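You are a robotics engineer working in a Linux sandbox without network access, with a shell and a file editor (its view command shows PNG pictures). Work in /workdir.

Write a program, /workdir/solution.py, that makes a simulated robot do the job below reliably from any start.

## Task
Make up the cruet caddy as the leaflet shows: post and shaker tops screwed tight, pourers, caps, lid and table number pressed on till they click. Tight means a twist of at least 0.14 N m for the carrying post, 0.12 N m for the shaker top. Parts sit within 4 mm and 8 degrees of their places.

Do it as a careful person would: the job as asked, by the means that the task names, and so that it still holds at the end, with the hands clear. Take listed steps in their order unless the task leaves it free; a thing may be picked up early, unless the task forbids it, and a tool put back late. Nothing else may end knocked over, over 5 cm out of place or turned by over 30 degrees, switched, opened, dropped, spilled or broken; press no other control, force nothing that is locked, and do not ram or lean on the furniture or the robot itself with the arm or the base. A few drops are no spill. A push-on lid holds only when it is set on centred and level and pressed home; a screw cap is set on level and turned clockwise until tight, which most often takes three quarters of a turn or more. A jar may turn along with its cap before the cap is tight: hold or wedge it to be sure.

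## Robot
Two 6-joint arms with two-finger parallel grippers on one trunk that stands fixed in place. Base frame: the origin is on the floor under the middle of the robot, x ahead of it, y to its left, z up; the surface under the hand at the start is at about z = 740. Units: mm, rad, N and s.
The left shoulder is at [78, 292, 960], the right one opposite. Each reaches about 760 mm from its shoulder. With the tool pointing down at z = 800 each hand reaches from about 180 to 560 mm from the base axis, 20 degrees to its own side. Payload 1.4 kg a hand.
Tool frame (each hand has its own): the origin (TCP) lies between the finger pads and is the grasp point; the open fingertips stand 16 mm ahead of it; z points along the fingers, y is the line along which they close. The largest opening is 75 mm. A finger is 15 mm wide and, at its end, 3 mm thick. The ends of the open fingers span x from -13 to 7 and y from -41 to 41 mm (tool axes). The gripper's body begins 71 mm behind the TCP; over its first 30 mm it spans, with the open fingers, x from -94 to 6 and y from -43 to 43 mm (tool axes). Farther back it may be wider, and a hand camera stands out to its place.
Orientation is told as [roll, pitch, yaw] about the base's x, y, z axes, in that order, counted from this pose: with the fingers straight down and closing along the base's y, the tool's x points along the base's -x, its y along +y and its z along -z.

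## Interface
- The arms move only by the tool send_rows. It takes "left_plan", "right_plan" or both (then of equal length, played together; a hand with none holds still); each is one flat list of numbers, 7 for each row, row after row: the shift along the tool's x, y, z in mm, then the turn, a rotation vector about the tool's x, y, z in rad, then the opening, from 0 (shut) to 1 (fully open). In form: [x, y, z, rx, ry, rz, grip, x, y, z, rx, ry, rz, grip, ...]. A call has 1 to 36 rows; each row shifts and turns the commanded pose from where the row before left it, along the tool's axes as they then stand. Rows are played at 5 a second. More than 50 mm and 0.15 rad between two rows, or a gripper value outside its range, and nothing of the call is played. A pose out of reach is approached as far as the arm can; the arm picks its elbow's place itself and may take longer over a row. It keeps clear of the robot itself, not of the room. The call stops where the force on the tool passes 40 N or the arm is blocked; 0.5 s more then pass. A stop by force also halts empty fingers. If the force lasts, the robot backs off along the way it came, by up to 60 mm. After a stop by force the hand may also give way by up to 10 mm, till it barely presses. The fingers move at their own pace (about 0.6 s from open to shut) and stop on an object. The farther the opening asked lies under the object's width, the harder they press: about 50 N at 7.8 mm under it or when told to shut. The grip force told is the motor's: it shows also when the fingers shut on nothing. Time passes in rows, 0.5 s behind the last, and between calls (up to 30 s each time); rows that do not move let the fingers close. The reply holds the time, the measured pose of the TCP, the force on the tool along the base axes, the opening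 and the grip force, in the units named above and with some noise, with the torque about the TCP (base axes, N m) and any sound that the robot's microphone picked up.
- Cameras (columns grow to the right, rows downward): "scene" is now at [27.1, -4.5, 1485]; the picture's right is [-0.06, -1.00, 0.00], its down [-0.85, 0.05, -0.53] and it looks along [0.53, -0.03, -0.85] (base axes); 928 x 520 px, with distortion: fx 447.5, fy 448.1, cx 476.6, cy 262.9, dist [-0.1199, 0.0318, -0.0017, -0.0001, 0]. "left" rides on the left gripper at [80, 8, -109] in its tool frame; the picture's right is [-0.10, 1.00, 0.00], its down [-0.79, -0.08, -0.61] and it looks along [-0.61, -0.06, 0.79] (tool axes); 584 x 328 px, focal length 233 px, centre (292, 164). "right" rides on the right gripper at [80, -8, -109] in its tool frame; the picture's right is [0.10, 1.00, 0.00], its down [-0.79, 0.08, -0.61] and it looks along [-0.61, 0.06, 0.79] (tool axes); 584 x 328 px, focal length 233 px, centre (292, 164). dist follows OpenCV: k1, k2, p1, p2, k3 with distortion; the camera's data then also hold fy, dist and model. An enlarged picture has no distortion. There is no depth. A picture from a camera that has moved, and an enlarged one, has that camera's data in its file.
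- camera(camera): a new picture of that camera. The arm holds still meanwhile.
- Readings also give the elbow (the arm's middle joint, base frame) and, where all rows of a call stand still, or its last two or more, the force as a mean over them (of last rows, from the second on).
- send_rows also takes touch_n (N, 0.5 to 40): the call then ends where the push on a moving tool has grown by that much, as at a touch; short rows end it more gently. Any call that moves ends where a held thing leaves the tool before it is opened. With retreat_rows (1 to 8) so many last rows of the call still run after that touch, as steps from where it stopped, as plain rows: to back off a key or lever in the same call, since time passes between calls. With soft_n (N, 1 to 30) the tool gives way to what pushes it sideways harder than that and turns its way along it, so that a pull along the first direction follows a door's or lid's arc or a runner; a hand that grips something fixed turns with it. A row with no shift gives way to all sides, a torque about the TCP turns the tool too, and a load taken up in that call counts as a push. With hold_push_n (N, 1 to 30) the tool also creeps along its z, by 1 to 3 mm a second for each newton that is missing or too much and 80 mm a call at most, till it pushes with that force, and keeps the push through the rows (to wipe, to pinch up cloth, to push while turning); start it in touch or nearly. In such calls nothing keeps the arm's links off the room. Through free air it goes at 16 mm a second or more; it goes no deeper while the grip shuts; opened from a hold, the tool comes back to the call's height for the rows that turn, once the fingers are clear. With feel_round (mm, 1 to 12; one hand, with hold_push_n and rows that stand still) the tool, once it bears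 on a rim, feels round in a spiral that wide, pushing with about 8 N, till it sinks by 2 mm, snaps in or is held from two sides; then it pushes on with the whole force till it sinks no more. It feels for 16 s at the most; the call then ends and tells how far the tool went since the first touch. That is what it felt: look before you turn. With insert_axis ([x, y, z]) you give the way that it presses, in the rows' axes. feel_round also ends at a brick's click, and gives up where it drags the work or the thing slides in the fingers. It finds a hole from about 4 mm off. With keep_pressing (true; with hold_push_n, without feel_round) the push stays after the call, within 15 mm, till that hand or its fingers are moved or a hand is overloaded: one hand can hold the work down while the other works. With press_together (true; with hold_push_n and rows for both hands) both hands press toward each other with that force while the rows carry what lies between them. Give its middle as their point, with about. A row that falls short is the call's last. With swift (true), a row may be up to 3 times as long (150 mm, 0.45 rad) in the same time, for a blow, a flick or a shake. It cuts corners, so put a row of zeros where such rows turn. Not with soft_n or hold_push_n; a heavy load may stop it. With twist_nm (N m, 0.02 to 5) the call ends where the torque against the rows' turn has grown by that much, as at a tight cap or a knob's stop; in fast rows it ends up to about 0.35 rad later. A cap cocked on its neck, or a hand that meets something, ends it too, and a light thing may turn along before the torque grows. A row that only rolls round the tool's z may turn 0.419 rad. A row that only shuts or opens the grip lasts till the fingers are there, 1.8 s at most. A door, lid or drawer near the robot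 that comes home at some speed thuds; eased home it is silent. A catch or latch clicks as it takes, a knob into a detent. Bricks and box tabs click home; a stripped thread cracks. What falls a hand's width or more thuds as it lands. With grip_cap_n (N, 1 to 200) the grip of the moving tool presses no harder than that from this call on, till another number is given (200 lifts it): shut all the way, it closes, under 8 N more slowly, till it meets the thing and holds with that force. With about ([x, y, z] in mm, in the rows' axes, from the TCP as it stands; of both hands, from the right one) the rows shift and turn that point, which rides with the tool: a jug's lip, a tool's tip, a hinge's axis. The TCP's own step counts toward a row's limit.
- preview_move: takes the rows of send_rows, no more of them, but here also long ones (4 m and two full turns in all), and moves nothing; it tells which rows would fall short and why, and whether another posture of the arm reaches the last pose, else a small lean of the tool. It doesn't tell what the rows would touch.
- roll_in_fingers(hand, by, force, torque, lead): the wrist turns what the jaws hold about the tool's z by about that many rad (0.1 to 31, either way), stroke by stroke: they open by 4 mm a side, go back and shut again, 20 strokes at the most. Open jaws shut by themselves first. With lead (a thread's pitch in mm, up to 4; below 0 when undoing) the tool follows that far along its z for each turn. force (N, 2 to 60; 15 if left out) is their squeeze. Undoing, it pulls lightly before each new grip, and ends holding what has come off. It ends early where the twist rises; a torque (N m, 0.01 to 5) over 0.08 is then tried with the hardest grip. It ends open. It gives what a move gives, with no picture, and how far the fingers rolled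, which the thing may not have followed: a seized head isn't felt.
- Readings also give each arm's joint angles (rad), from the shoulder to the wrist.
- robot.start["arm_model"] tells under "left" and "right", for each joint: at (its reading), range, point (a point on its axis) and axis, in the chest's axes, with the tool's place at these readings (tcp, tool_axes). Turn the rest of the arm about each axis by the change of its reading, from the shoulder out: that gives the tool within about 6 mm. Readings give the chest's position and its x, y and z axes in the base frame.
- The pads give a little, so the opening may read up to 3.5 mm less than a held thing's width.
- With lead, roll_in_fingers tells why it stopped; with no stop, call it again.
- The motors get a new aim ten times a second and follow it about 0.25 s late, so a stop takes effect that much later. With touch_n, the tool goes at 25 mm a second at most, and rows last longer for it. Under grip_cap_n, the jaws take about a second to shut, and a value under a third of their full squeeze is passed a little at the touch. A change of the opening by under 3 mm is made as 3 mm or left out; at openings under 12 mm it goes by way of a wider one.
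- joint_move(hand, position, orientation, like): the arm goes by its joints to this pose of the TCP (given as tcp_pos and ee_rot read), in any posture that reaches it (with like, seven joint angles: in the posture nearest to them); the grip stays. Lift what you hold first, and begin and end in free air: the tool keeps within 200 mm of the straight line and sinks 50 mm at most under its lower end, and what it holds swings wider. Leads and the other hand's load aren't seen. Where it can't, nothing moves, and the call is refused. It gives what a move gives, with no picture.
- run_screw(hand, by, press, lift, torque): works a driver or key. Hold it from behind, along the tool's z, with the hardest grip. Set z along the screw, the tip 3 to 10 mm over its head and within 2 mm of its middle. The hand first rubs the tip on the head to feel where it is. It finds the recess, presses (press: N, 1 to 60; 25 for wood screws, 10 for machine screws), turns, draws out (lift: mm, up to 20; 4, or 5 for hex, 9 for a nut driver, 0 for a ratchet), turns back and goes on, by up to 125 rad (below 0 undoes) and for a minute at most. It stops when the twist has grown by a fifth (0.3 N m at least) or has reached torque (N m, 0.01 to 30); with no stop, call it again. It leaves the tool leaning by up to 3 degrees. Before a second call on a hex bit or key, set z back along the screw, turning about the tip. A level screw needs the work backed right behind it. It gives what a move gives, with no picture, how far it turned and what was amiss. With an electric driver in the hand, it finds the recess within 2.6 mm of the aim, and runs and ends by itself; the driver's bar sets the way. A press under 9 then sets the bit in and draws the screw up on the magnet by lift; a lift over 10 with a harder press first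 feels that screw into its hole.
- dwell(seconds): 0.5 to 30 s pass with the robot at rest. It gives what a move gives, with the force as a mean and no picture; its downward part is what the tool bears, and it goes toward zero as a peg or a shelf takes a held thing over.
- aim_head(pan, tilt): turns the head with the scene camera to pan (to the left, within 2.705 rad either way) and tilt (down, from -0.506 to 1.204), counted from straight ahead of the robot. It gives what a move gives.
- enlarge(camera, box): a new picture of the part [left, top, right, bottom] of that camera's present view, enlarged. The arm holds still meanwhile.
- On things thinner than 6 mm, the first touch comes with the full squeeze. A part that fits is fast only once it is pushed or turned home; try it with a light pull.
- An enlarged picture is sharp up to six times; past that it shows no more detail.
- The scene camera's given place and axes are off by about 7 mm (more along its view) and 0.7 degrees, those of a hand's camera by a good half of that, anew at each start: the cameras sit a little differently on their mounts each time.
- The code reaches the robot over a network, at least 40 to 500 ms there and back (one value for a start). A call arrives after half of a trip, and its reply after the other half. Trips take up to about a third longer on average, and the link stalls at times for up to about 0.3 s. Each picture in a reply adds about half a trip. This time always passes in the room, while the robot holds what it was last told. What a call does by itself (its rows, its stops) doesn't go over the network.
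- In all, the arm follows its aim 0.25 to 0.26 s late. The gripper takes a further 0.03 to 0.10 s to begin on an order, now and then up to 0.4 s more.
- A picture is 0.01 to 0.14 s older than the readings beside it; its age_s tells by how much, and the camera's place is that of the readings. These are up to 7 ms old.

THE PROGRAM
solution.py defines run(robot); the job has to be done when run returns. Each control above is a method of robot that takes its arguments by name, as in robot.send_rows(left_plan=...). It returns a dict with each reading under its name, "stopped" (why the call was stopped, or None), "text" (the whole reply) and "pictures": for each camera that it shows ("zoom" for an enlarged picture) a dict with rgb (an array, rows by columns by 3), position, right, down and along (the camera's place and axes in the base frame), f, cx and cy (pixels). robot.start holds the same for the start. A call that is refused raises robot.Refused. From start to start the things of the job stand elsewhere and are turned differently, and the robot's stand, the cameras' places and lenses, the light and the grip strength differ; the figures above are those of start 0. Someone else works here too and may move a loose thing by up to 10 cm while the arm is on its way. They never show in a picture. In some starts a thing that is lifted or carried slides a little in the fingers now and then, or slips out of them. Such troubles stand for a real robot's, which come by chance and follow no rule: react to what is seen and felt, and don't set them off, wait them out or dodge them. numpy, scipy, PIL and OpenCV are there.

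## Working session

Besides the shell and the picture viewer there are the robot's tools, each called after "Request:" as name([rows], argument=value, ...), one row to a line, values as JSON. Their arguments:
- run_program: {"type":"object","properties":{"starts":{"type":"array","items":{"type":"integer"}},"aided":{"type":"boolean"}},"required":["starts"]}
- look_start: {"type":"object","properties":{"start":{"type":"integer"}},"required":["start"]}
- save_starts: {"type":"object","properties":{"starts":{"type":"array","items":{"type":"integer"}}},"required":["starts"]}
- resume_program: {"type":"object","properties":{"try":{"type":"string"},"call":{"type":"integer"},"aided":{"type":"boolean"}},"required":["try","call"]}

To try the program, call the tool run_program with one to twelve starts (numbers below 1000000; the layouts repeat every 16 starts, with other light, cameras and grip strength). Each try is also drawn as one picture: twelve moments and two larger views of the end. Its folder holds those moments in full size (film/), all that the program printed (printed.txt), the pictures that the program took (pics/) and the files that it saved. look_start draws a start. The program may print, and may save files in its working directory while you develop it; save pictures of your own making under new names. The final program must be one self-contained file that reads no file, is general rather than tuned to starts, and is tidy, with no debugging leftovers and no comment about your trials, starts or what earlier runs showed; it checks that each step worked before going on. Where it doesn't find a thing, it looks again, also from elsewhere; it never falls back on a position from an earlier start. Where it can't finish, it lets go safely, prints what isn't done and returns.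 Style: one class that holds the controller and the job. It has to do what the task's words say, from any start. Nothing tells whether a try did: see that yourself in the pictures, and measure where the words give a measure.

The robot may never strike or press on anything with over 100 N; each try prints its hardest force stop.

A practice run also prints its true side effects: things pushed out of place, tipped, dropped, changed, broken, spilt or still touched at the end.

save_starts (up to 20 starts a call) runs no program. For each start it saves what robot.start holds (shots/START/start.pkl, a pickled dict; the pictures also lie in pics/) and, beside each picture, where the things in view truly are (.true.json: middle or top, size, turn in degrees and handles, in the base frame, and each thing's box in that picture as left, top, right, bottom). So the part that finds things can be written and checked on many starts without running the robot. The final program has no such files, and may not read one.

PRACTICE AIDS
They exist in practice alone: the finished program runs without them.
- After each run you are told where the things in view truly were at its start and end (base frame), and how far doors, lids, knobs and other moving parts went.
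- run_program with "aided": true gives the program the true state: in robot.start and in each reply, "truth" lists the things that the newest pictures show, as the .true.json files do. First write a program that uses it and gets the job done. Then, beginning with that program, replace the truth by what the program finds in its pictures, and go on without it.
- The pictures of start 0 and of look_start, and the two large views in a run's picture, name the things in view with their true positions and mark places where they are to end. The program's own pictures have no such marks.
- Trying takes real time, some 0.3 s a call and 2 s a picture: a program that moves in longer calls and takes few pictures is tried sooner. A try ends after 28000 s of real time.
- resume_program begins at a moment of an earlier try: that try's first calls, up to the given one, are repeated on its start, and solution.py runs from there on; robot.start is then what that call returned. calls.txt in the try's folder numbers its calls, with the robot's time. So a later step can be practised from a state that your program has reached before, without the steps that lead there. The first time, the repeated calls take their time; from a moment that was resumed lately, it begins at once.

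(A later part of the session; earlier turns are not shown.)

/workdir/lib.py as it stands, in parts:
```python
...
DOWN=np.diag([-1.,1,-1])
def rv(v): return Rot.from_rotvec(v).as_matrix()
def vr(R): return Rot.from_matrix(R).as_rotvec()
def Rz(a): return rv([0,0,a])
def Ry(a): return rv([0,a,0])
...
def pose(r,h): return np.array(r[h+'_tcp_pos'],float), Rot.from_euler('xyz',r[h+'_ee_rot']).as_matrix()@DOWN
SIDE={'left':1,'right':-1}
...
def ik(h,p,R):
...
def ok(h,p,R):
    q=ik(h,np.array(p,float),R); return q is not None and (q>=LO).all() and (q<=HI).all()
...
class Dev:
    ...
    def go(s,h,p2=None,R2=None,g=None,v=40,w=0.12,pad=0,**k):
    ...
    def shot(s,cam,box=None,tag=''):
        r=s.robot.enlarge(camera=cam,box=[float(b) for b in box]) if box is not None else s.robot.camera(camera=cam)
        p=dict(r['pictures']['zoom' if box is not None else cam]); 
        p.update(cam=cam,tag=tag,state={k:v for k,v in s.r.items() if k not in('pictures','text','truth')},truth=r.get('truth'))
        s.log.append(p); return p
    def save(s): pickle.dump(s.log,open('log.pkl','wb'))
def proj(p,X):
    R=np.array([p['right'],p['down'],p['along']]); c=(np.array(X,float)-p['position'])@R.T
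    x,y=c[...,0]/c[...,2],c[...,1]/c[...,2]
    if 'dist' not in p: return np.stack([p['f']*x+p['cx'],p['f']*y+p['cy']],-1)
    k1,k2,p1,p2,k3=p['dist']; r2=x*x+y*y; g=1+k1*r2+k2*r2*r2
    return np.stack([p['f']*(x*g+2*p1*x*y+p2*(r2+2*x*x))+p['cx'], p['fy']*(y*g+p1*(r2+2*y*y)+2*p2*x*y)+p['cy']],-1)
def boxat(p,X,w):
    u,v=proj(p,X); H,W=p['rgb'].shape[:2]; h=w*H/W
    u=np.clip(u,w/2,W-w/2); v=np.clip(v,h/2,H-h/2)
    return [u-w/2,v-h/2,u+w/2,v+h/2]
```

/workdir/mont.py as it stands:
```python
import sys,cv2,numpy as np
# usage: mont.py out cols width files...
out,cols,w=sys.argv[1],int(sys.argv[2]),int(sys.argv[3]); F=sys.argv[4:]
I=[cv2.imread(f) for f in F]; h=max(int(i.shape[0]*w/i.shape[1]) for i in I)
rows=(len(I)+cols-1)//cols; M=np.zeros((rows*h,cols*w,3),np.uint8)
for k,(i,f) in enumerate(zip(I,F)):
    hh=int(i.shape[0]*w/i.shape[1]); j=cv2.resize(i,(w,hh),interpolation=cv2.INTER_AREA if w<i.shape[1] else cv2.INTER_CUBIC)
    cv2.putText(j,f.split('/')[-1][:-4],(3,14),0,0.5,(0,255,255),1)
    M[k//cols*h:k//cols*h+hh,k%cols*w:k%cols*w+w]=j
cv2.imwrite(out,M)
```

View /workdir/tmp/a.png

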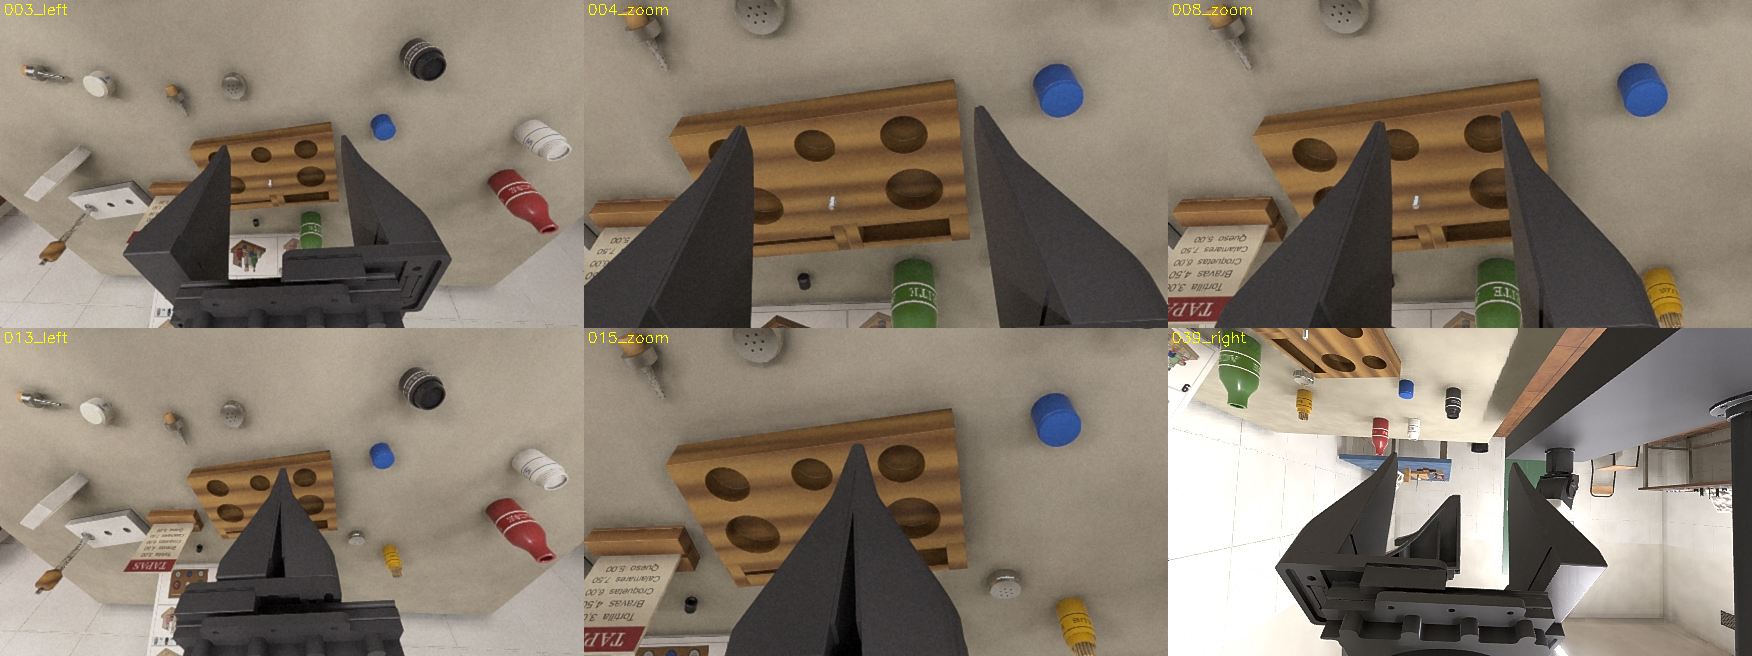

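View /workdir/tmp/b.png

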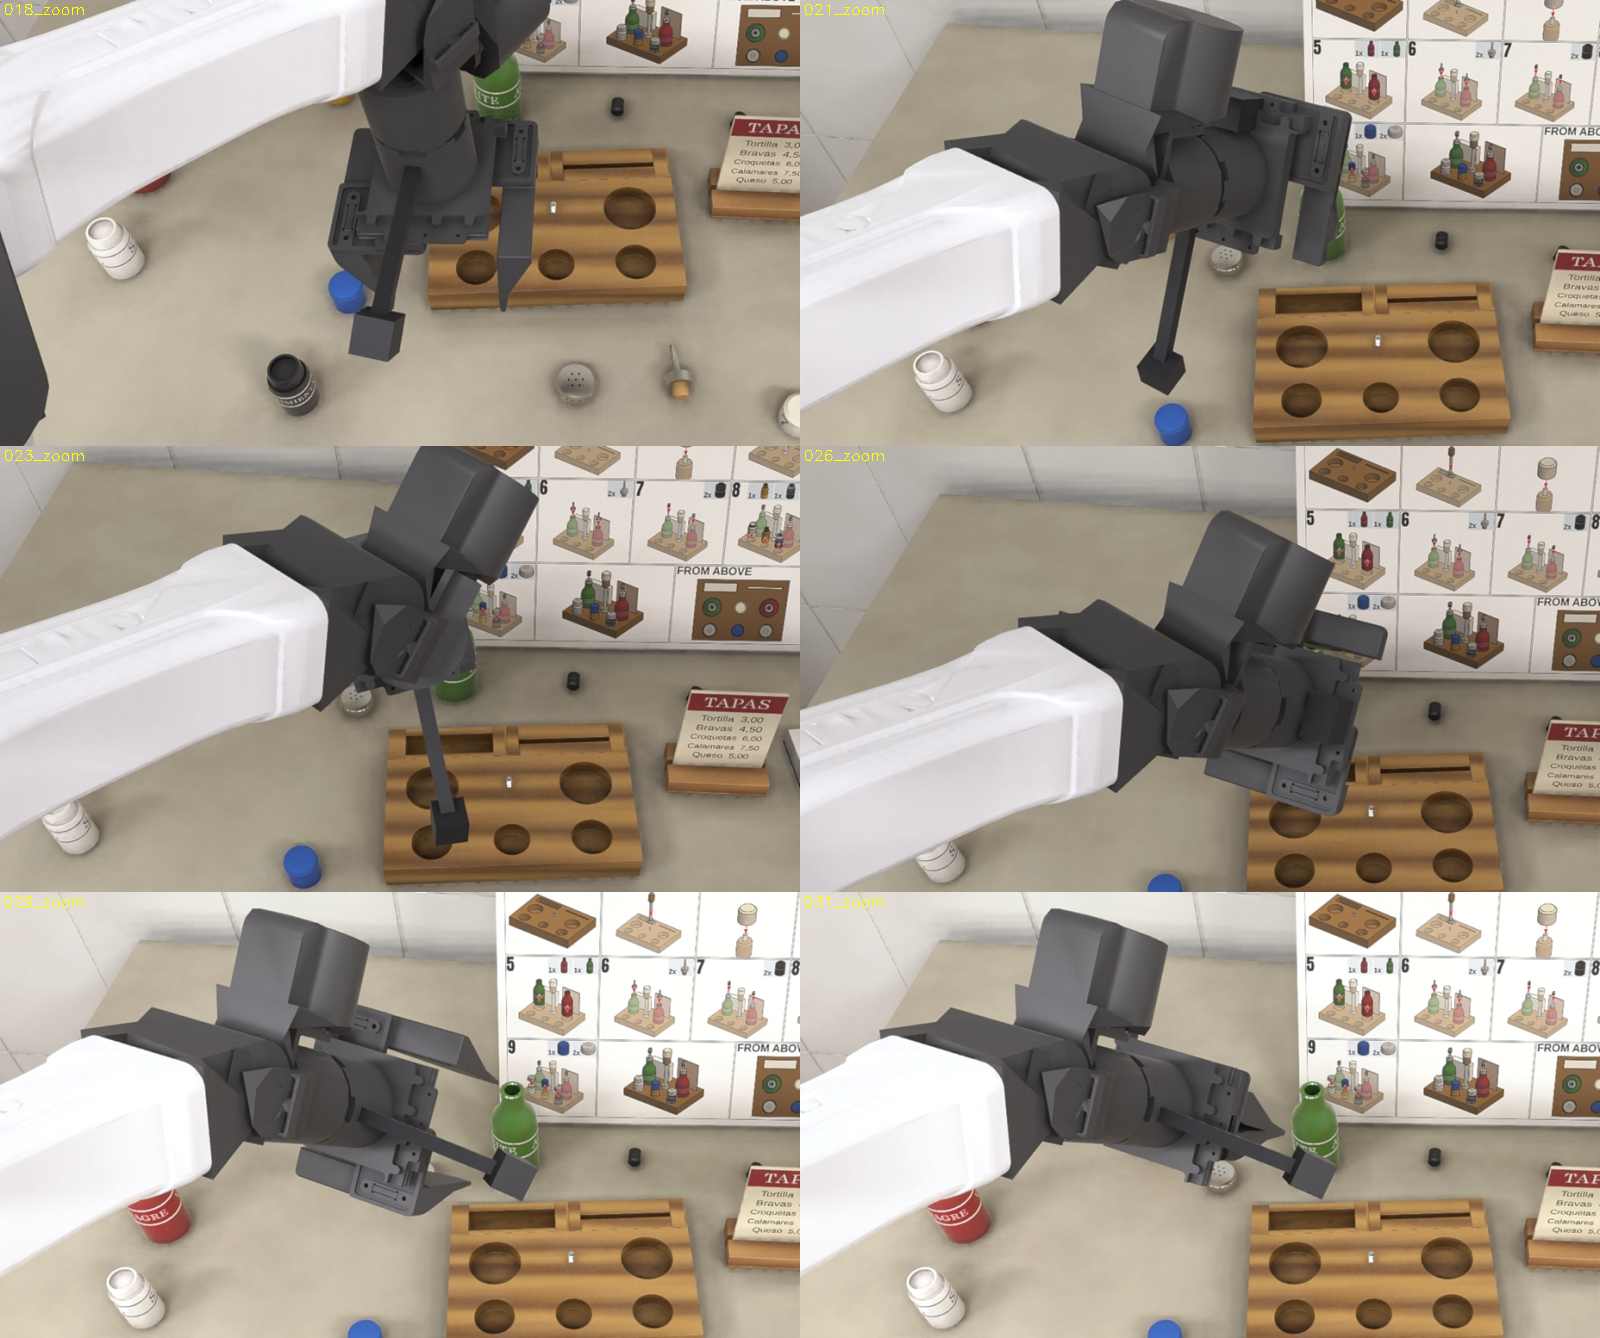

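```bash
cd /workdir; cat > solution.py <<'E'
import sys; sys.path.insert(0,'/workdir')
from lib import *
np.set_printoptions(precision=3,suppress=True,linewidth=150)
def run(robot):
    d=Dev(robot); h='left'
    robot.aim_head(pan=0.0,tilt=0.95)
    S=d.shot('scene')
    Q=np.array([400,-60,1000.]); z=np.array([0,-1,0.]); 
    v=Q-z*70-S['position']; v/=np.linalg.norm(v); z=z-v*(z@v); z/=np.linalg.norm(z)
    d.go(h,[400,200,1000],Rz(-.7)@Ry(-.7)@DOWN)
    for x,g in [(v,1),(v,0),(np.cross(v,z),1),(np.cross(v,z),0.),(-np.cross(v,z),1)]:
        R=np.array([x,np.cross(z,x),z]).T
        print(ok(h,Q,R),ik(h,Q,R))
        if not ok(h,Q,R): continue
        if abs(vr(d.cmd[h][1].T@R)).max()>2.5: d.go(h,Q,np.array([v,np.cross(z,v),z]).T)
        d.go(h,Q,R,g=g,pad=4)
        d.shot('scene',boxat(S,Q-R[:,2]*80,340),'side')
        d.shot('scene',boxat(S,Q-R[:,2]*25+R[:,0]*-20,155),'side')
    d.save()
E
```

```text
(no output)
```

Request:
run_program(starts=[8])

```text
start 8: the program ran to its end; ended at 19 s after 15 calls; force stops 0; side effects: none; picture: runs/007_start8/film.png
truly, at the start (base frame, mm): cruet caddy block middle [528.0, 59.0, 761.0], turned -81.0 degrees; ceramic oil cruet middle [682.0, 136.0, 796.0], turned -145.0 degrees; ceramic vinegar cruet middle [554.0, 490.0, 796.0], turned 79.0 degrees; salt shaker middle [447.0, 472.0, 771.0], turned -145.0 degrees; pepper shaker middle [329.0, 265.0, 771.0], turned 127.0 degrees; toothpick pot middle [688.0, 317.0, 774.0], turned -129.0 degrees; napkin pack middle [504.0, -320.0, 782.0], turned -57.0 degrees; tapas menu middle [592.0, -144.0, 806.0], turned -87.0 degrees; carrying post middle [634.0, -359.0, 818.0], turned -77.0 degrees; table number middle [356.0, -173.0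, 752.0], turned -32.0 degrees; steel pourer middle [386.0, -66.0, 751.0], turned 11.0 degrees; pourer cap middle [697.0, 7.0, 747.0], turned -180.0 degrees; steel pourer middle [340.0, -249.0, 751.0], turned 76.0 degrees; pourer cap middle [692.0, -125.0, 747.0], turned -21.0 degrees; shaker top middle [365.0, 22.0, 749.0], turned -143.0 degrees; shaker top middle [643.0, 236.0, 749.0], turned 19.0 degrees
truly, at the end (base frame, mm): cruet caddy block middle [528.0, 59.0, 761.0], turned -81.0 degrees; ceramic oil cruet middle [682.0, 136.0, 796.0], turned -145.0 degrees; ceramic vinegar cruet middle [554.0, 490.0, 796.0], turned 79.0 degrees; salt shaker middle [447.0, 472.0, 771.0], turned -145.0 degrees; pepper shaker middle [329.0, 265.0, 771.0], turned 127.0 degrees; toothpick pot middle [688.0, 317.0, 774.0], turned -129.0 degrees; napkin pack middle [504.0, -320.0, 782.0], turned -57.0 degrees; tapas menu middle [592.0, -144.0, 806.0], turned -87.0 degrees; carrying post middle [634.0, -359.0, 818.0], turned -77.0 degrees; table number middle [356.0, -173.0, 752.0], turned -32.0 degrees; steel pourer middle [386.0, -66.0, 751.0], turned 11.0 degrees; pourer cap middle [697.0, 7.0, 747.0], turned -180.0 degrees; steel pourer middle [340.0, -249.0, 751.0], turned 76.0 degrees; pourer cap middle [692.0, -125.0, 747.0], turned -21.0 degrees; shaker top middle [365.0, 22.0, 749.0], turned -143.0 degrees; shaker top middle [643.0, 236.0, 749.0], turned 19.0 degrees
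True [ 0.557  0.337  0.     2.214 -0.956  0.567 -0.666]
True [ 0.557  0.337  0.     2.214 -0.956  0.567 -0.666]
True [ 0.478  0.518  0.     1.973 -0.893  0.488  0.901]
True [ 0.478  0.518  0.     1.973 -0.893  0.488  0.901]
False [ 0.568  0.514  0.     2.298 -1.218  0.578 -2.236]
```

```bash
cd /workdir; python3 -c "
from lib import *
L=pickle.load(open('runs/007_start8/log.pkl','rb'))[1:]
out=[]
# rectify on tool planes, with a 20 mm grid
for k,p in enumerate(L):
    P,R=pose(p['state'],'left')
    s=3 if k%2==0 else 6
    if k%2: continue
    zz,aa=np.meshgrid(np.arange(-260,40,1/s),np.arange(-115,115,1/s))
    X=P+zz[...,None]*R[:,2]+aa[...,None]*(R[:,1] if k<4 else R[:,0])+(-30*R[:,0] if k<4 else 0)
    uv=proj(p,X).astype(np.float32); im=cv2.remap(p['rgb'],uv[...,0],uv[...,1],cv2.INTER_LINEAR)
    im=(255*(im/255.)**0.6).astype(np.uint8)
    for z in range(-260,40,20):
        cv2.line(im,((z+260)*s,0),((z+260)*s,im.shape[0]),(255,0,0) if z else (0,255,0),1); cv2.putText(im,str(z),((z+260)*s,12),0,.4,(255,255,0))
    for a in range(-100,115,20):
        cv2.line(im,(0,(a+115)*s),(im.shape[1],(a+115)*s),(255,0,0) if a else (0,255,0),1); cv2.putText(im,str(a),(0,(a+115)*s),0,.4,(255,255,0))
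    out.append(im[...,::-1])
cv2.imwrite('tmp/a.png',np.vstack([np.hstack(out[:2]),np.hstack(out[2:])]))
"; P=runs/007_start8/pics; L=($(ls $P/*.png | tail -n +5)); python3 mont.py tmp/b.png 2 800 ${L[1]} ${L[3]} ${L[5]} ${L[7]}
```

```text
(no output)
```

View /workdir/tmp/a.png

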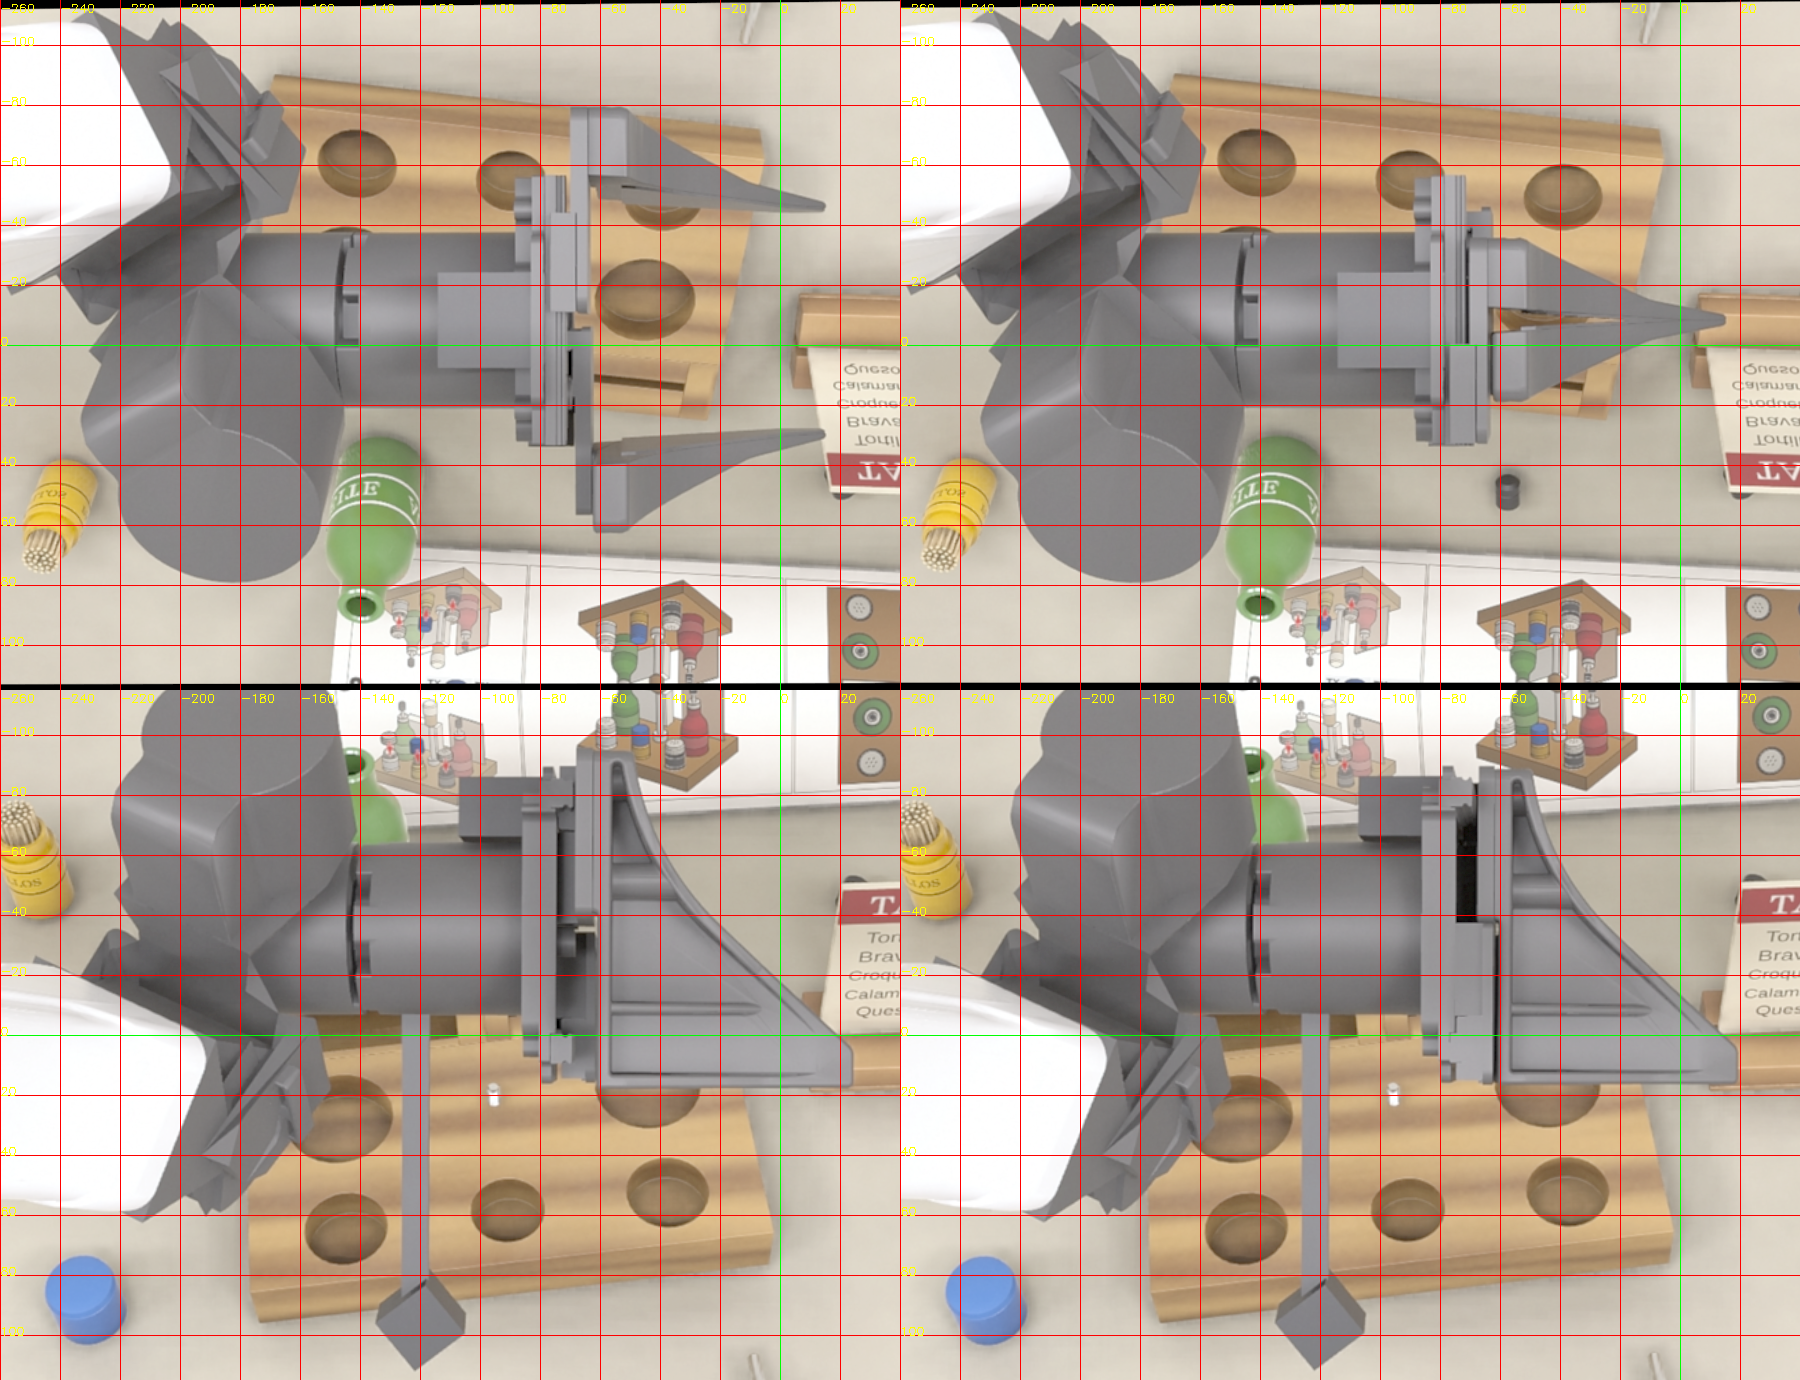

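View /workdir/tmp/b.png

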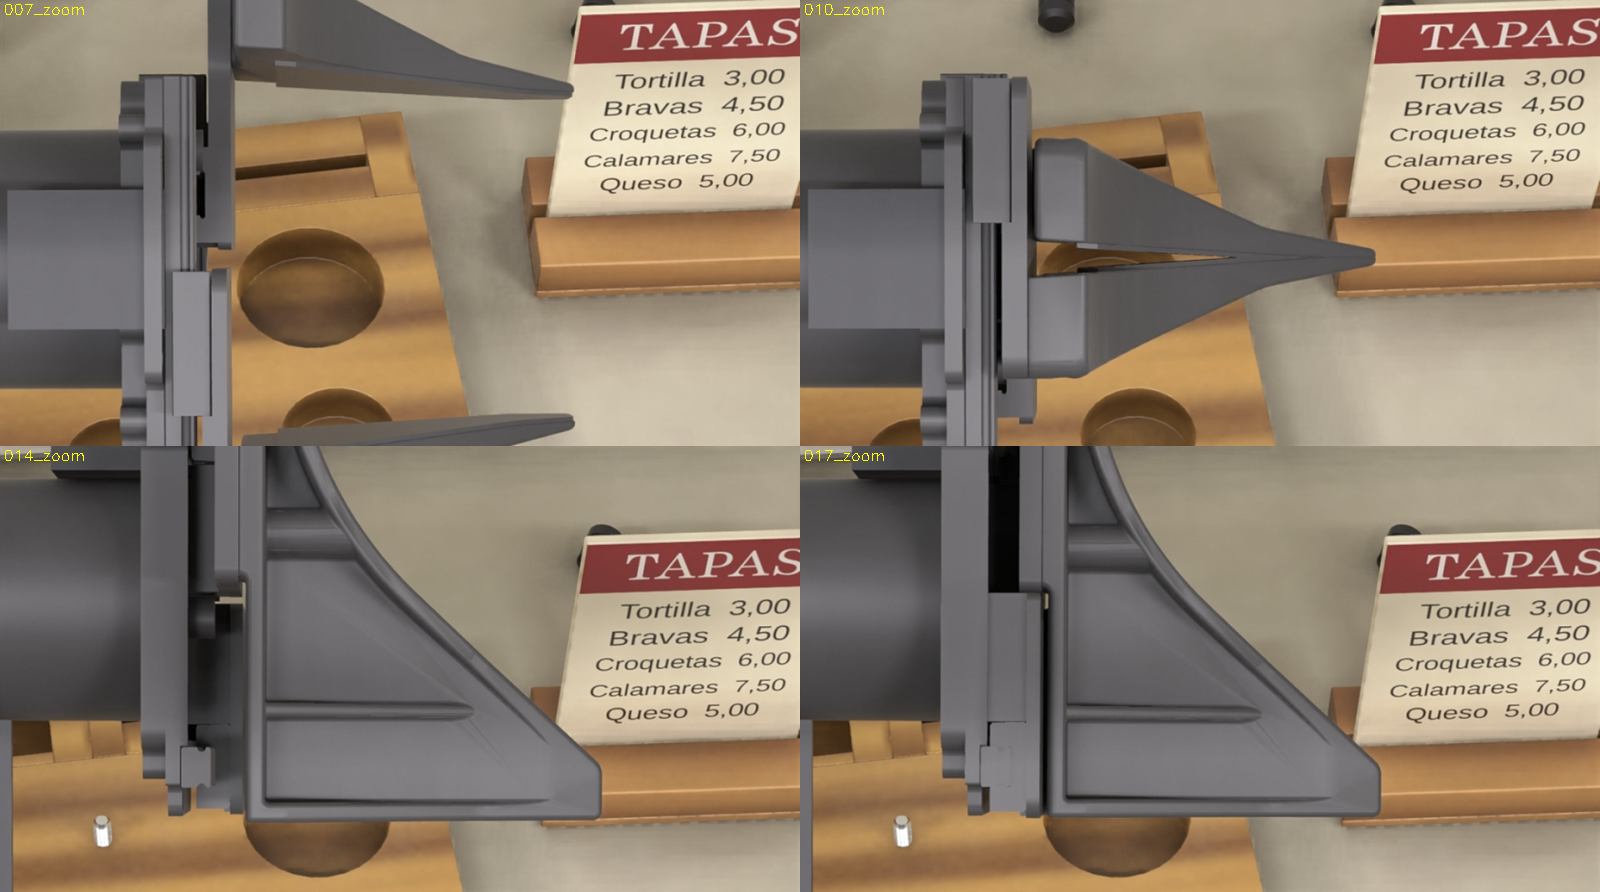

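```bash
cd /workdir
cat > solution.py <<'E'
import sys; sys.path.insert(0,'/workdir')
from lib import *
np.set_printoptions(precision=3,suppress=True,linewidth=150)
def run(robot):
    d=Dev(robot); rng=np.random.default_rng(1)
    d.go('left',[200,520,970],DOWN); d.go('right',[200,-520,970],DOWN)
    robot.aim_head(pan=0.0,tilt=1.0)
    S=d.shot('scene'); T={}
    for t in S['truth']: T[t['name']]=t
    B=np.array(T['cruet caddy block']['centre'])
    for x in (60,330,600):
        for y in (60,240): d.shot('scene',[x-30,y,x+340,y+207],'tile')
    d.shot('scene',boxat(S,B,190),'block')
    for t in S['truth'][1:]: d.shot('scene',boxat(S,t['centre'],150),t['name'])
    for h in SIDE:
        n=0; home=d.cmd[h]
        while n<22:
            az=np.arctan2(B[1]-300*SIDE[h],B[0]-60)
            R=Rz(az+rng.uniform(-.6,.6))@Ry(-rng.uniform(-.1,.9))@DOWN@Rz(rng.uniform(-1.7,1.7)*(n%2))
            v=R@[-0.35,0,0.93]
            if v[2]>-0.55: continue
            c=B-v*(rng.uniform(1040,1100)-B[2])/-v[2]; p=c-R@[80,0,-109]
            if p[2]<935 or c[2]<960 or not all(ok(h,d.cmd[h][0]*(1-a)+a*p,d.cmd[h][1]@rv(a*vr(d.cmd[h][1].T@R))) for a in np.linspace(0,1,9)): 
                if rng.random()<0.002: d.go(h,[400,150*SIDE[h],970],Ry(-.3)@DOWN)
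                continue
            d.go(h,p,R,pad=2); d.shot(h,None,'cal'); n+=1
        for g in (1,.6,.3,0): d.go(h,g=g,pad=4); d.shot(h,[146,72,438,236],'fingers')
        d.go(h,[400,150*SIDE[h],970],Ry(-.3)@DOWN,g=1); d.go(h,*home)
    d.save()
E
```

```text
(no output)
```

Request:
run_program(starts=[8,12,5], aided=true)

```text
start 8: the program crashed; ended at 6 s after 9 calls; force stops 0; side effects: none; picture: runs/008_start8/film.png
truly, at the start (base frame, mm): cruet caddy block middle [528.0, 59.0, 761.0], turned -81.0 degrees; ceramic oil cruet middle [682.0, 136.0, 796.0], turned -145.0 degrees; ceramic vinegar cruet middle [554.0, 490.0, 796.0], turned 79.0 degrees; salt shaker middle [447.0, 472.0, 771.0], turned -145.0 degrees; pepper shaker middle [329.0, 265.0, 771.0], turned 127.0 degrees; toothpick pot middle [688.0, 317.0, 774.0], turned -129.0 degrees; napkin pack middle [504.0, -320.0, 782.0], turned -57.0 degrees; tapas menu middle [592.0, -144.0, 806.0], turned -87.0 degrees; carrying post middle [634.0, -359.0, 818.0], turned -77.0 degrees; table number middle [356.0, -173.0, 752.0], turned -32.0 degrees; steel pourer middle [386.0, -66.0, 751.0], turned 11.0 degrees; pourer cap middle [697.0, 7.0, 747.0], turned -180.0 degrees; steel pourer middle [340.0, -249.0, 751.0], turned 76.0 degrees; pourer cap middle [692.0, -125.0, 747.0], turned -21.0 degrees; shaker top middle [365.0, 22.0, 749.0], turned -143.0 degrees; shaker top middle [643.0, 236.0, 749.0], turned 19.0 degrees
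truly, at the end (base frame, mm): cruet caddy block middle [528.0, 59.0, 761.0], turned -81.0 degrees; ceramic oil cruet middle [682.0, 136.0, 796.0], turned -145.0 degrees; ceramic vinegar cruet middle [554.0, 490.0, 796.0], turned 79.0 degrees; salt shaker middle [447.0, 472.0, 771.0], turned -145.0 degrees; pepper shaker middle [329.0, 265.0, 771.0], turned 127.0 degrees; toothpick pot middle [688.0, 317.0, 774.0], turned -129.0 degrees; napkin pack middle [504.0, -320.0, 782.0], turned -57.0 degrees; tapas menu middle [592.0, -144.0, 806.0], turned -87.0 degrees; carrying post middle [634.0, -359.0, 818.0], turned -77.0 degrees; table number middle [356.0, -173.0, 752.0], turned -32.0 degrees; steel pourer middle [386.0, -66.0, 751.0], turned 11.0 degrees; pourer cap middle [697.0, 7.0, 747.0], turned -180.0 degrees; steel pourer middle [340.0, -249.0, 751.0], turned 76.0 degrees; pourer cap middle [692.0, -125.0, 747.0], turned -21.0 degrees; shaker top middle [365.0, 22.0, 749.0], turned -143.0 degrees; shaker top middle [643.0, 236.0, 749.0], turned 19.0 degrees
Traceback (most recent call last):
  File "solution.py", line 12, in run
    for y in (60,240): d.shot('scene',[x-30,y,x+340,y+207],'tile')
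                       ~~~~~~^^^^^^^^^^^^^^^^^^^^^^^^^^^^^^^^^^^^^
  File "/workdir/lib.py", line 49, in shot
    r=s.robot.enlarge(camera=cam,box=[float(b) for b in box]) if box is not None else s.robot.camera(camera=cam)
      ~~~~~~~~~~~~~~~^^^^^^^^^^^^^^^^^^^^^^^^^^^^^^^^^^^^^^^^
Refused: 940.0 is not a number from 0 to 928

start 12: the program crashed; ended at 8 s after 9 calls; force stops 0; side effects: none; picture: runs/008_start12/film.png
truly, at the start (base frame, mm): cruet caddy block middle [386.0, -91.0, 761.0], turned 110.0 degrees; ceramic oil cruet middle [437.0, 281.0, 796.0], turned -160.0 degrees; ceramic vinegar cruet middle [347.0, 216.0, 796.0], turned -118.0 degrees; salt shaker middle [583.0, 170.0, 771.0], turned -165.0 degrees; pepper shaker middle [547.0, 321.0, 771.0], turned 32.0 degrees; toothpick pot middle [623.0, 111.0, 774.0], turned -173.0 degrees; napkin pack middle [266.0, -444.0, 782.0], turned 156.0 degrees; tapas menu middle [592.0, -224.0, 806.0], turned -100.0 degrees; carrying post middle [504.0, -434.0, 818.0], turned -80.0 degrees; table number middle [271.0, -333.0, 752.0], turned 89.0 degrees; steel pourer middle [641.0, -25.0, 751.0], turned -123.0 degrees; pourer cap middle [681.0, -340.0, 747.0], turned -144.0 degrees; steel pourer middle [632.0, -100.0, 751.0], turned -132.0 degrees; pourer cap middle [636.0, -313.0, 747.0], turned 56.0 degrees; shaker top middle [469.0, 116.0, 749.0], turned -147.0 degrees; shaker top middle [440.0, 461.0, 749.0], turned -58.0 degrees
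truly, at the end (base frame, mm): cruet caddy block middle [386.0, -91.0, 761.0], turned 110.0 degrees; ceramic oil cruet middle [437.0, 281.0, 796.0], turned -160.0 degrees; ceramic vinegar cruet middle [347.0, 216.0, 796.0], turned -118.0 degrees; salt shaker middle [583.0, 170.0, 771.0], turned -165.0 degrees; pepper shaker middle [547.0, 321.0, 771.0], turned 32.0 degrees; toothpick pot middle [623.0, 111.0, 774.0], turned -173.0 degrees; napkin pack middle [266.0, -444.0, 782.0], turned 156.0 degrees; tapas menu middle [592.0, -224.0, 806.0], turned -100.0 degrees; carrying post middle [504.0, -434.0, 818.0], turned -80.0 degrees; table number middle [271.0, -333.0, 752.0], turned 89.0 degrees; steel pourer middle [641.0, -25.0, 751.0], turned -123.0 degrees; pourer cap middle [681.0, -340.0, 747.0], turned -144.0 degrees; steel pourer middle [632.0, -100.0, 751.0], turned -132.0 degrees; pourer cap middle [636.0, -313.0, 747.0], turned 56.0 degrees; shaker top middle [469.0, 116.0, 749.0], turned -147.0 degrees; shaker top middle [440.0, 461.0, 749.0], turned -58.0 degrees
Traceback (most recent call last):
  File "solution.py", line 12, in run
    for y in (60,240): d.shot('scene',[x-30,y,x+340,y+207],'tile')
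                       ~~~~~~^^^^^^^^^^^^^^^^^^^^^^^^^^^^^^^^^^^^^
  File "/workdir/lib.py", line 49, in shot
    r=s.robot.enlarge(camera=cam,box=[float(b) for b in box]) if box is not None else s.robot.camera(camera=cam)
      ~~~~~~~~~~~~~~~^^^^^^^^^^^^^^^^^^^^^^^^^^^^^^^^^^^^^^^^
Refused: 940.0 is not a number from 0 to 928

start 5: the program crashed; ended at 4 s after 9 calls; force stops 0; side effects: none; picture: runs/008_start5/film.png
truly, at the start (base frame, mm): cruet caddy block middle [465.0, 60.0, 761.0], turned -90.0 degrees; ceramic oil cruet middle [498.0, 230.0, 796.0], turned -148.0 degrees; ceramic vinegar cruet middle [217.0, 355.0, 796.0], turned -101.0 degrees; salt shaker middle [310.0, 465.0, 771.0], turned -78.0 degrees; pepper shaker middle [418.0, 253.0, 771.0], turned -111.0 degrees; toothpick pot middle [631.0, 351.0, 774.0], turned -176.0 degrees; napkin pack middle [530.0, -119.0, 782.0], turned -85.0 degrees; tapas menu middle [644.0, -68.0, 806.0], turned -93.0 degrees; carrying post middle [482.0, -321.0, 818.0], turned -85.0 degrees; table number middle [319.0, -421.0, 752.0], turned -101.0 degrees; steel pourer middle [293.0, -124.0, 751.0], turned -139.0 degrees; pourer cap middle [635.0, 41.0, 747.0], turned 70.0 degrees; steel pourer middle [454.0, -106.0, 751.0], turned 53.0 degrees; pourer cap middle [288.0, 127.0, 747.0], turned 91.0 degrees; shaker top middle [643.0, 192.0, 749.0], turned -70.0 degrees; shaker top middle [545.0, 498.0, 749.0], turned -97.0 degrees
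truly, at the end (base frame, mm): cruet caddy block middle [465.0, 60.0, 761.0], turned -90.0 degrees; ceramic oil cruet middle [498.0, 230.0, 796.0], turned -148.0 degrees; ceramic vinegar cruet middle [217.0, 355.0, 796.0], turned -101.0 degrees; salt shaker middle [310.0, 465.0, 771.0], turned -78.0 degrees; pepper shaker middle [418.0, 253.0, 771.0], turned -111.0 degrees; toothpick pot middle [631.0, 351.0, 774.0], turned -176.0 degrees; napkin pack middle [530.0, -119.0, 782.0], turned -85.0 degrees; tapas menu middle [644.0, -68.0, 806.0], turned -93.0 degrees; carrying post middle [482.0, -321.0, 818.0], turned -85.0 degrees; table number middle [319.0, -421.0, 752.0], turned -101.0 degrees; steel pourer middle [293.0, -124.0, 751.0], turned -139.0 degrees; pourer cap middle [635.0, 41.0, 747.0], turned 70.0 degrees; steel pourer middle [454.0, -106.0, 751.0], turned 53.0 degrees; pourer cap middle [288.0, 127.0, 747.0], turned 91.0 degrees; shaker top middle [643.0, 192.0, 749.0], turned -70.0 degrees; shaker top middle [545.0, 498.0, 749.0], turned -97.0 degrees
Traceback (most recent call last):
  File "solution.py", line 12, in run
    for y in (60,240): d.shot('scene',[x-30,y,x+340,y+207],'tile')
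                       ~~~~~~^^^^^^^^^^^^^^^^^^^^^^^^^^^^^^^^^^^^^
  File "/workdir/lib.py", line 49, in shot
    r=s.robot.enlarge(camera=cam,box=[float(b) for b in box]) if box is not None else s.robot.camera(camera=cam)
      ~~~~~~~~~~~~~~~^^^^^^^^^^^^^^^^^^^^^^^^^^^^^^^^^^^^^^^^
Refused: 940.0 is not a number from 0 to 928
```

```bash
cd /workdir; sed -i 's/for x in (60,330,600):/for x in (30,310,588):/; s/\[x-30,y,x+340,y+207\]/[x-30,y,x+340,y+207]/' solution.py; grep -n "for x in" solution.py
```

```text
11:    for x in (30,310,588):
```

Request:
run_program(starts=[8,12], aided=true)

```text
start 8: the program ran to its end; ended at 178 s after 134 calls; force stops 1, the hardest at 40 N; side effects: none; picture: runs/009_start8/film.png
truly, at the start (base frame, mm): cruet caddy block middle [528.0, 59.0, 761.0], turned -81.0 degrees; ceramic oil cruet middle [682.0, 136.0, 796.0], turned -145.0 degrees; ceramic vinegar cruet middle [554.0, 490.0, 796.0], turned 79.0 degrees; salt shaker middle [447.0, 472.0, 771.0], turned -145.0 degrees; pepper shaker middle [329.0, 265.0, 771.0], turned 127.0 degrees; toothpick pot middle [688.0, 317.0, 774.0], turned -129.0 degrees; napkin pack middle [504.0, -320.0, 782.0], turned -57.0 degrees; tapas menu middle [592.0, -144.0, 806.0], turned -87.0 degrees; carrying post middle [634.0, -359.0, 818.0], turned -77.0 degrees; table number middle [356.0, -173.0, 752.0], turned -32.0 degrees; steel pourer middle [386.0, -66.0, 751.0], turned 11.0 degrees; pourer cap middle [697.0, 7.0, 747.0], turned -180.0 degrees; steel pourer middle [340.0, -249.0, 751.0], turned 76.0 degrees; pourer cap middle [692.0, -125.0, 747.0], turned -21.0 degrees; shaker top middle [365.0, 22.0, 749.0], turned -143.0 degrees; shaker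 top middle [643.0, 236.0, 749.0], turned 19.0 degrees
truly, at the end (base frame, mm): cruet caddy block middle [528.0, 59.0, 761.0], turned -81.0 degrees; ceramic oil cruet middle [682.0, 136.0, 796.0], turned -145.0 degrees; ceramic vinegar cruet middle [554.0, 490.0, 796.0], turned 79.0 degrees; salt shaker middle [447.0, 472.0, 771.0], turned -145.0 degrees; pepper shaker middle [329.0, 265.0, 771.0], turned 127.0 degrees; toothpick pot middle [688.0, 317.0, 774.0], turned -129.0 degrees; napkin pack middle [504.0, -320.0, 782.0], turned -57.0 degrees; tapas menu middle [592.0, -144.0, 806.0], turned -87.0 degrees; carrying post middle [634.0, -359.0, 818.0], turned -77.0 degrees; table number middle [356.0, -173.0, 752.0], turned -32.0 degrees; steel pourer middle [386.0, -66.0, 751.0], turned 11.0 degrees; pourer cap middle [697.0, 7.0, 747.0], turned -180.0 degrees; steel pourer middle [340.0, -249.0, 751.0], turned 76.0 degrees; pourer cap middle [692.0, -125.0, 747.0], turned -21.0 degrees; shaker top middle [365.0, 22.0, 749.0], turned -143.0 degrees; shaker top middle [643.0, 236.0, 749.0], turned 19.0 degrees
STOP stopped in row 2 (right hand): the force on the tool passed its limit at 40 N (the readings are from after the stop); the commanded pose is now the measured one

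start 12: the program ran to its end; ended at 186 s after 134 calls; force stops 0; side effects: none; picture: runs/009_start12/film.png
truly, at the start (base frame, mm): cruet caddy block middle [386.0, -91.0, 761.0], turned 110.0 degrees; ceramic oil cruet middle [437.0, 281.0, 796.0], turned -160.0 degrees; ceramic vinegar cruet middle [347.0, 216.0, 796.0], turned -118.0 degrees; salt shaker middle [583.0, 170.0, 771.0], turned -165.0 degrees; pepper shaker middle [547.0, 321.0, 771.0], turned 32.0 degrees; toothpick pot middle [623.0, 111.0, 774.0], turned -173.0 degrees; napkin pack middle [266.0, -444.0, 782.0], turned 156.0 degrees; tapas menu middle [592.0, -224.0, 806.0], turned -100.0 degrees; carrying post middle [504.0, -434.0, 818.0], turned -80.0 degrees; table number middle [271.0, -333.0, 752.0], turned 89.0 degrees; steel pourer middle [641.0, -25.0, 751.0], turned -123.0 degrees; pourer cap middle [681.0, -340.0, 747.0], turned -144.0 degrees; steel pourer middle [632.0, -100.0, 751.0], turned -132.0 degrees; pourer cap middle [636.0, -313.0, 747.0], turned 56.0 degrees; shaker top middle [469.0, 116.0, 749.0], turned -147.0 degrees; shaker top middle [440.0, 461.0, 749.0], turned -58.0 degrees
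truly, at the end (base frame, mm): cruet caddy block middle [386.0, -91.0, 761.0], turned 110.0 degrees; ceramic oil cruet middle [437.0, 281.0, 796.0], turned -160.0 degrees; ceramic vinegar cruet middle [347.0, 216.0, 796.0], turned -118.0 degrees; salt shaker middle [583.0, 170.0, 771.0], turned -165.0 degrees; pepper shaker middle [547.0, 321.0, 771.0], turned 32.0 degrees; toothpick pot middle [623.0, 111.0, 774.0], turned -173.0 degrees; napkin pack middle [266.0, -444.0, 782.0], turned 156.0 degrees; tapas menu middle [592.0, -224.0, 806.0], turned -100.0 degrees; carrying post middle [504.0, -434.0, 818.0], turned -80.0 degrees; table number middle [271.0, -333.0, 752.0], turned 89.0 degrees; steel pourer middle [641.0, -25.0, 751.0], turned -123.0 degrees; pourer cap middle [681.0, -340.0, 747.0], turned -144.0 degrees; steel pourer middle [632.0, -100.0, 751.0], turned -132.0 degrees; pourer cap middle [636.0, -313.0, 747.0], turned 56.0 degrees; shaker top middle [469.0, 116.0, 749.0], turned -147.0 degrees; shaker top middle [440.0, 461.0, 749.0], turned -58.0 degrees
```

```bash
cd /workdir; cat > rect.py <<'E'
from lib import *
L=pickle.load(open('runs/009_start12/log.pkl','rb'))
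T={t['name']:t for t in L[0]['truth']}
print([ (i,p['tag']) for i,p in enumerate(L) if p['cam']=='scene'])
p=L[7]; b=T['cruet caddy block']; R=Rz(np.radians(b['yaw'])); s=4
xx,yy=np.meshgrid(np.arange(-140,140,1/s),np.arange(105,-105,-1/s))
X=np.stack([xx,yy,xx*0],-1)@R.T+[*b['centre'][:2],770]
uv=proj(p,X).astype(np.float32); im=cv2.remap(p['rgb'],uv[...,0],uv[...,1],cv2.INTER_LINEAR)
for x in range(-140,140,20): cv2.line(im,((x+140)*s,0),((x+140)*s,900),(0,0,255),1); cv2.putText(im,str(x),((x+140)*s,12),0,.4,(0,0,0))
for y in range(-100,105,20): cv2.line(im,(0,(105-y)*s),(2000,(105-y)*s),(0,0,255),1); cv2.putText(im,str(y),(0,(105-y)*s),0,.4,(0,0,0))
cv2.imwrite('tmp/a.png',im[...,::-1])
E
python3 rect.py
```

```text
[(0, ''), (1, 'tile'), (2, 'tile'), (3, 'tile'), (4, 'tile'), (5, 'tile'), (6, 'tile'), (7, 'block'), (8, 'ceramic oil cruet'), (9, 'ceramic vinegar cruet'), (10, 'salt shaker'), (11, 'pepper shaker'), (12, 'toothpick pot'), (13, 'napkin pack'), (14, 'tapas menu'), (15, 'carrying post'), (16, 'table number'), (17, 'steel pourer'), (18, 'pourer cap'), (19, 'steel pourer'), (20, 'pourer cap'), (21, 'shaker top'), (22, 'shaker top')]
```

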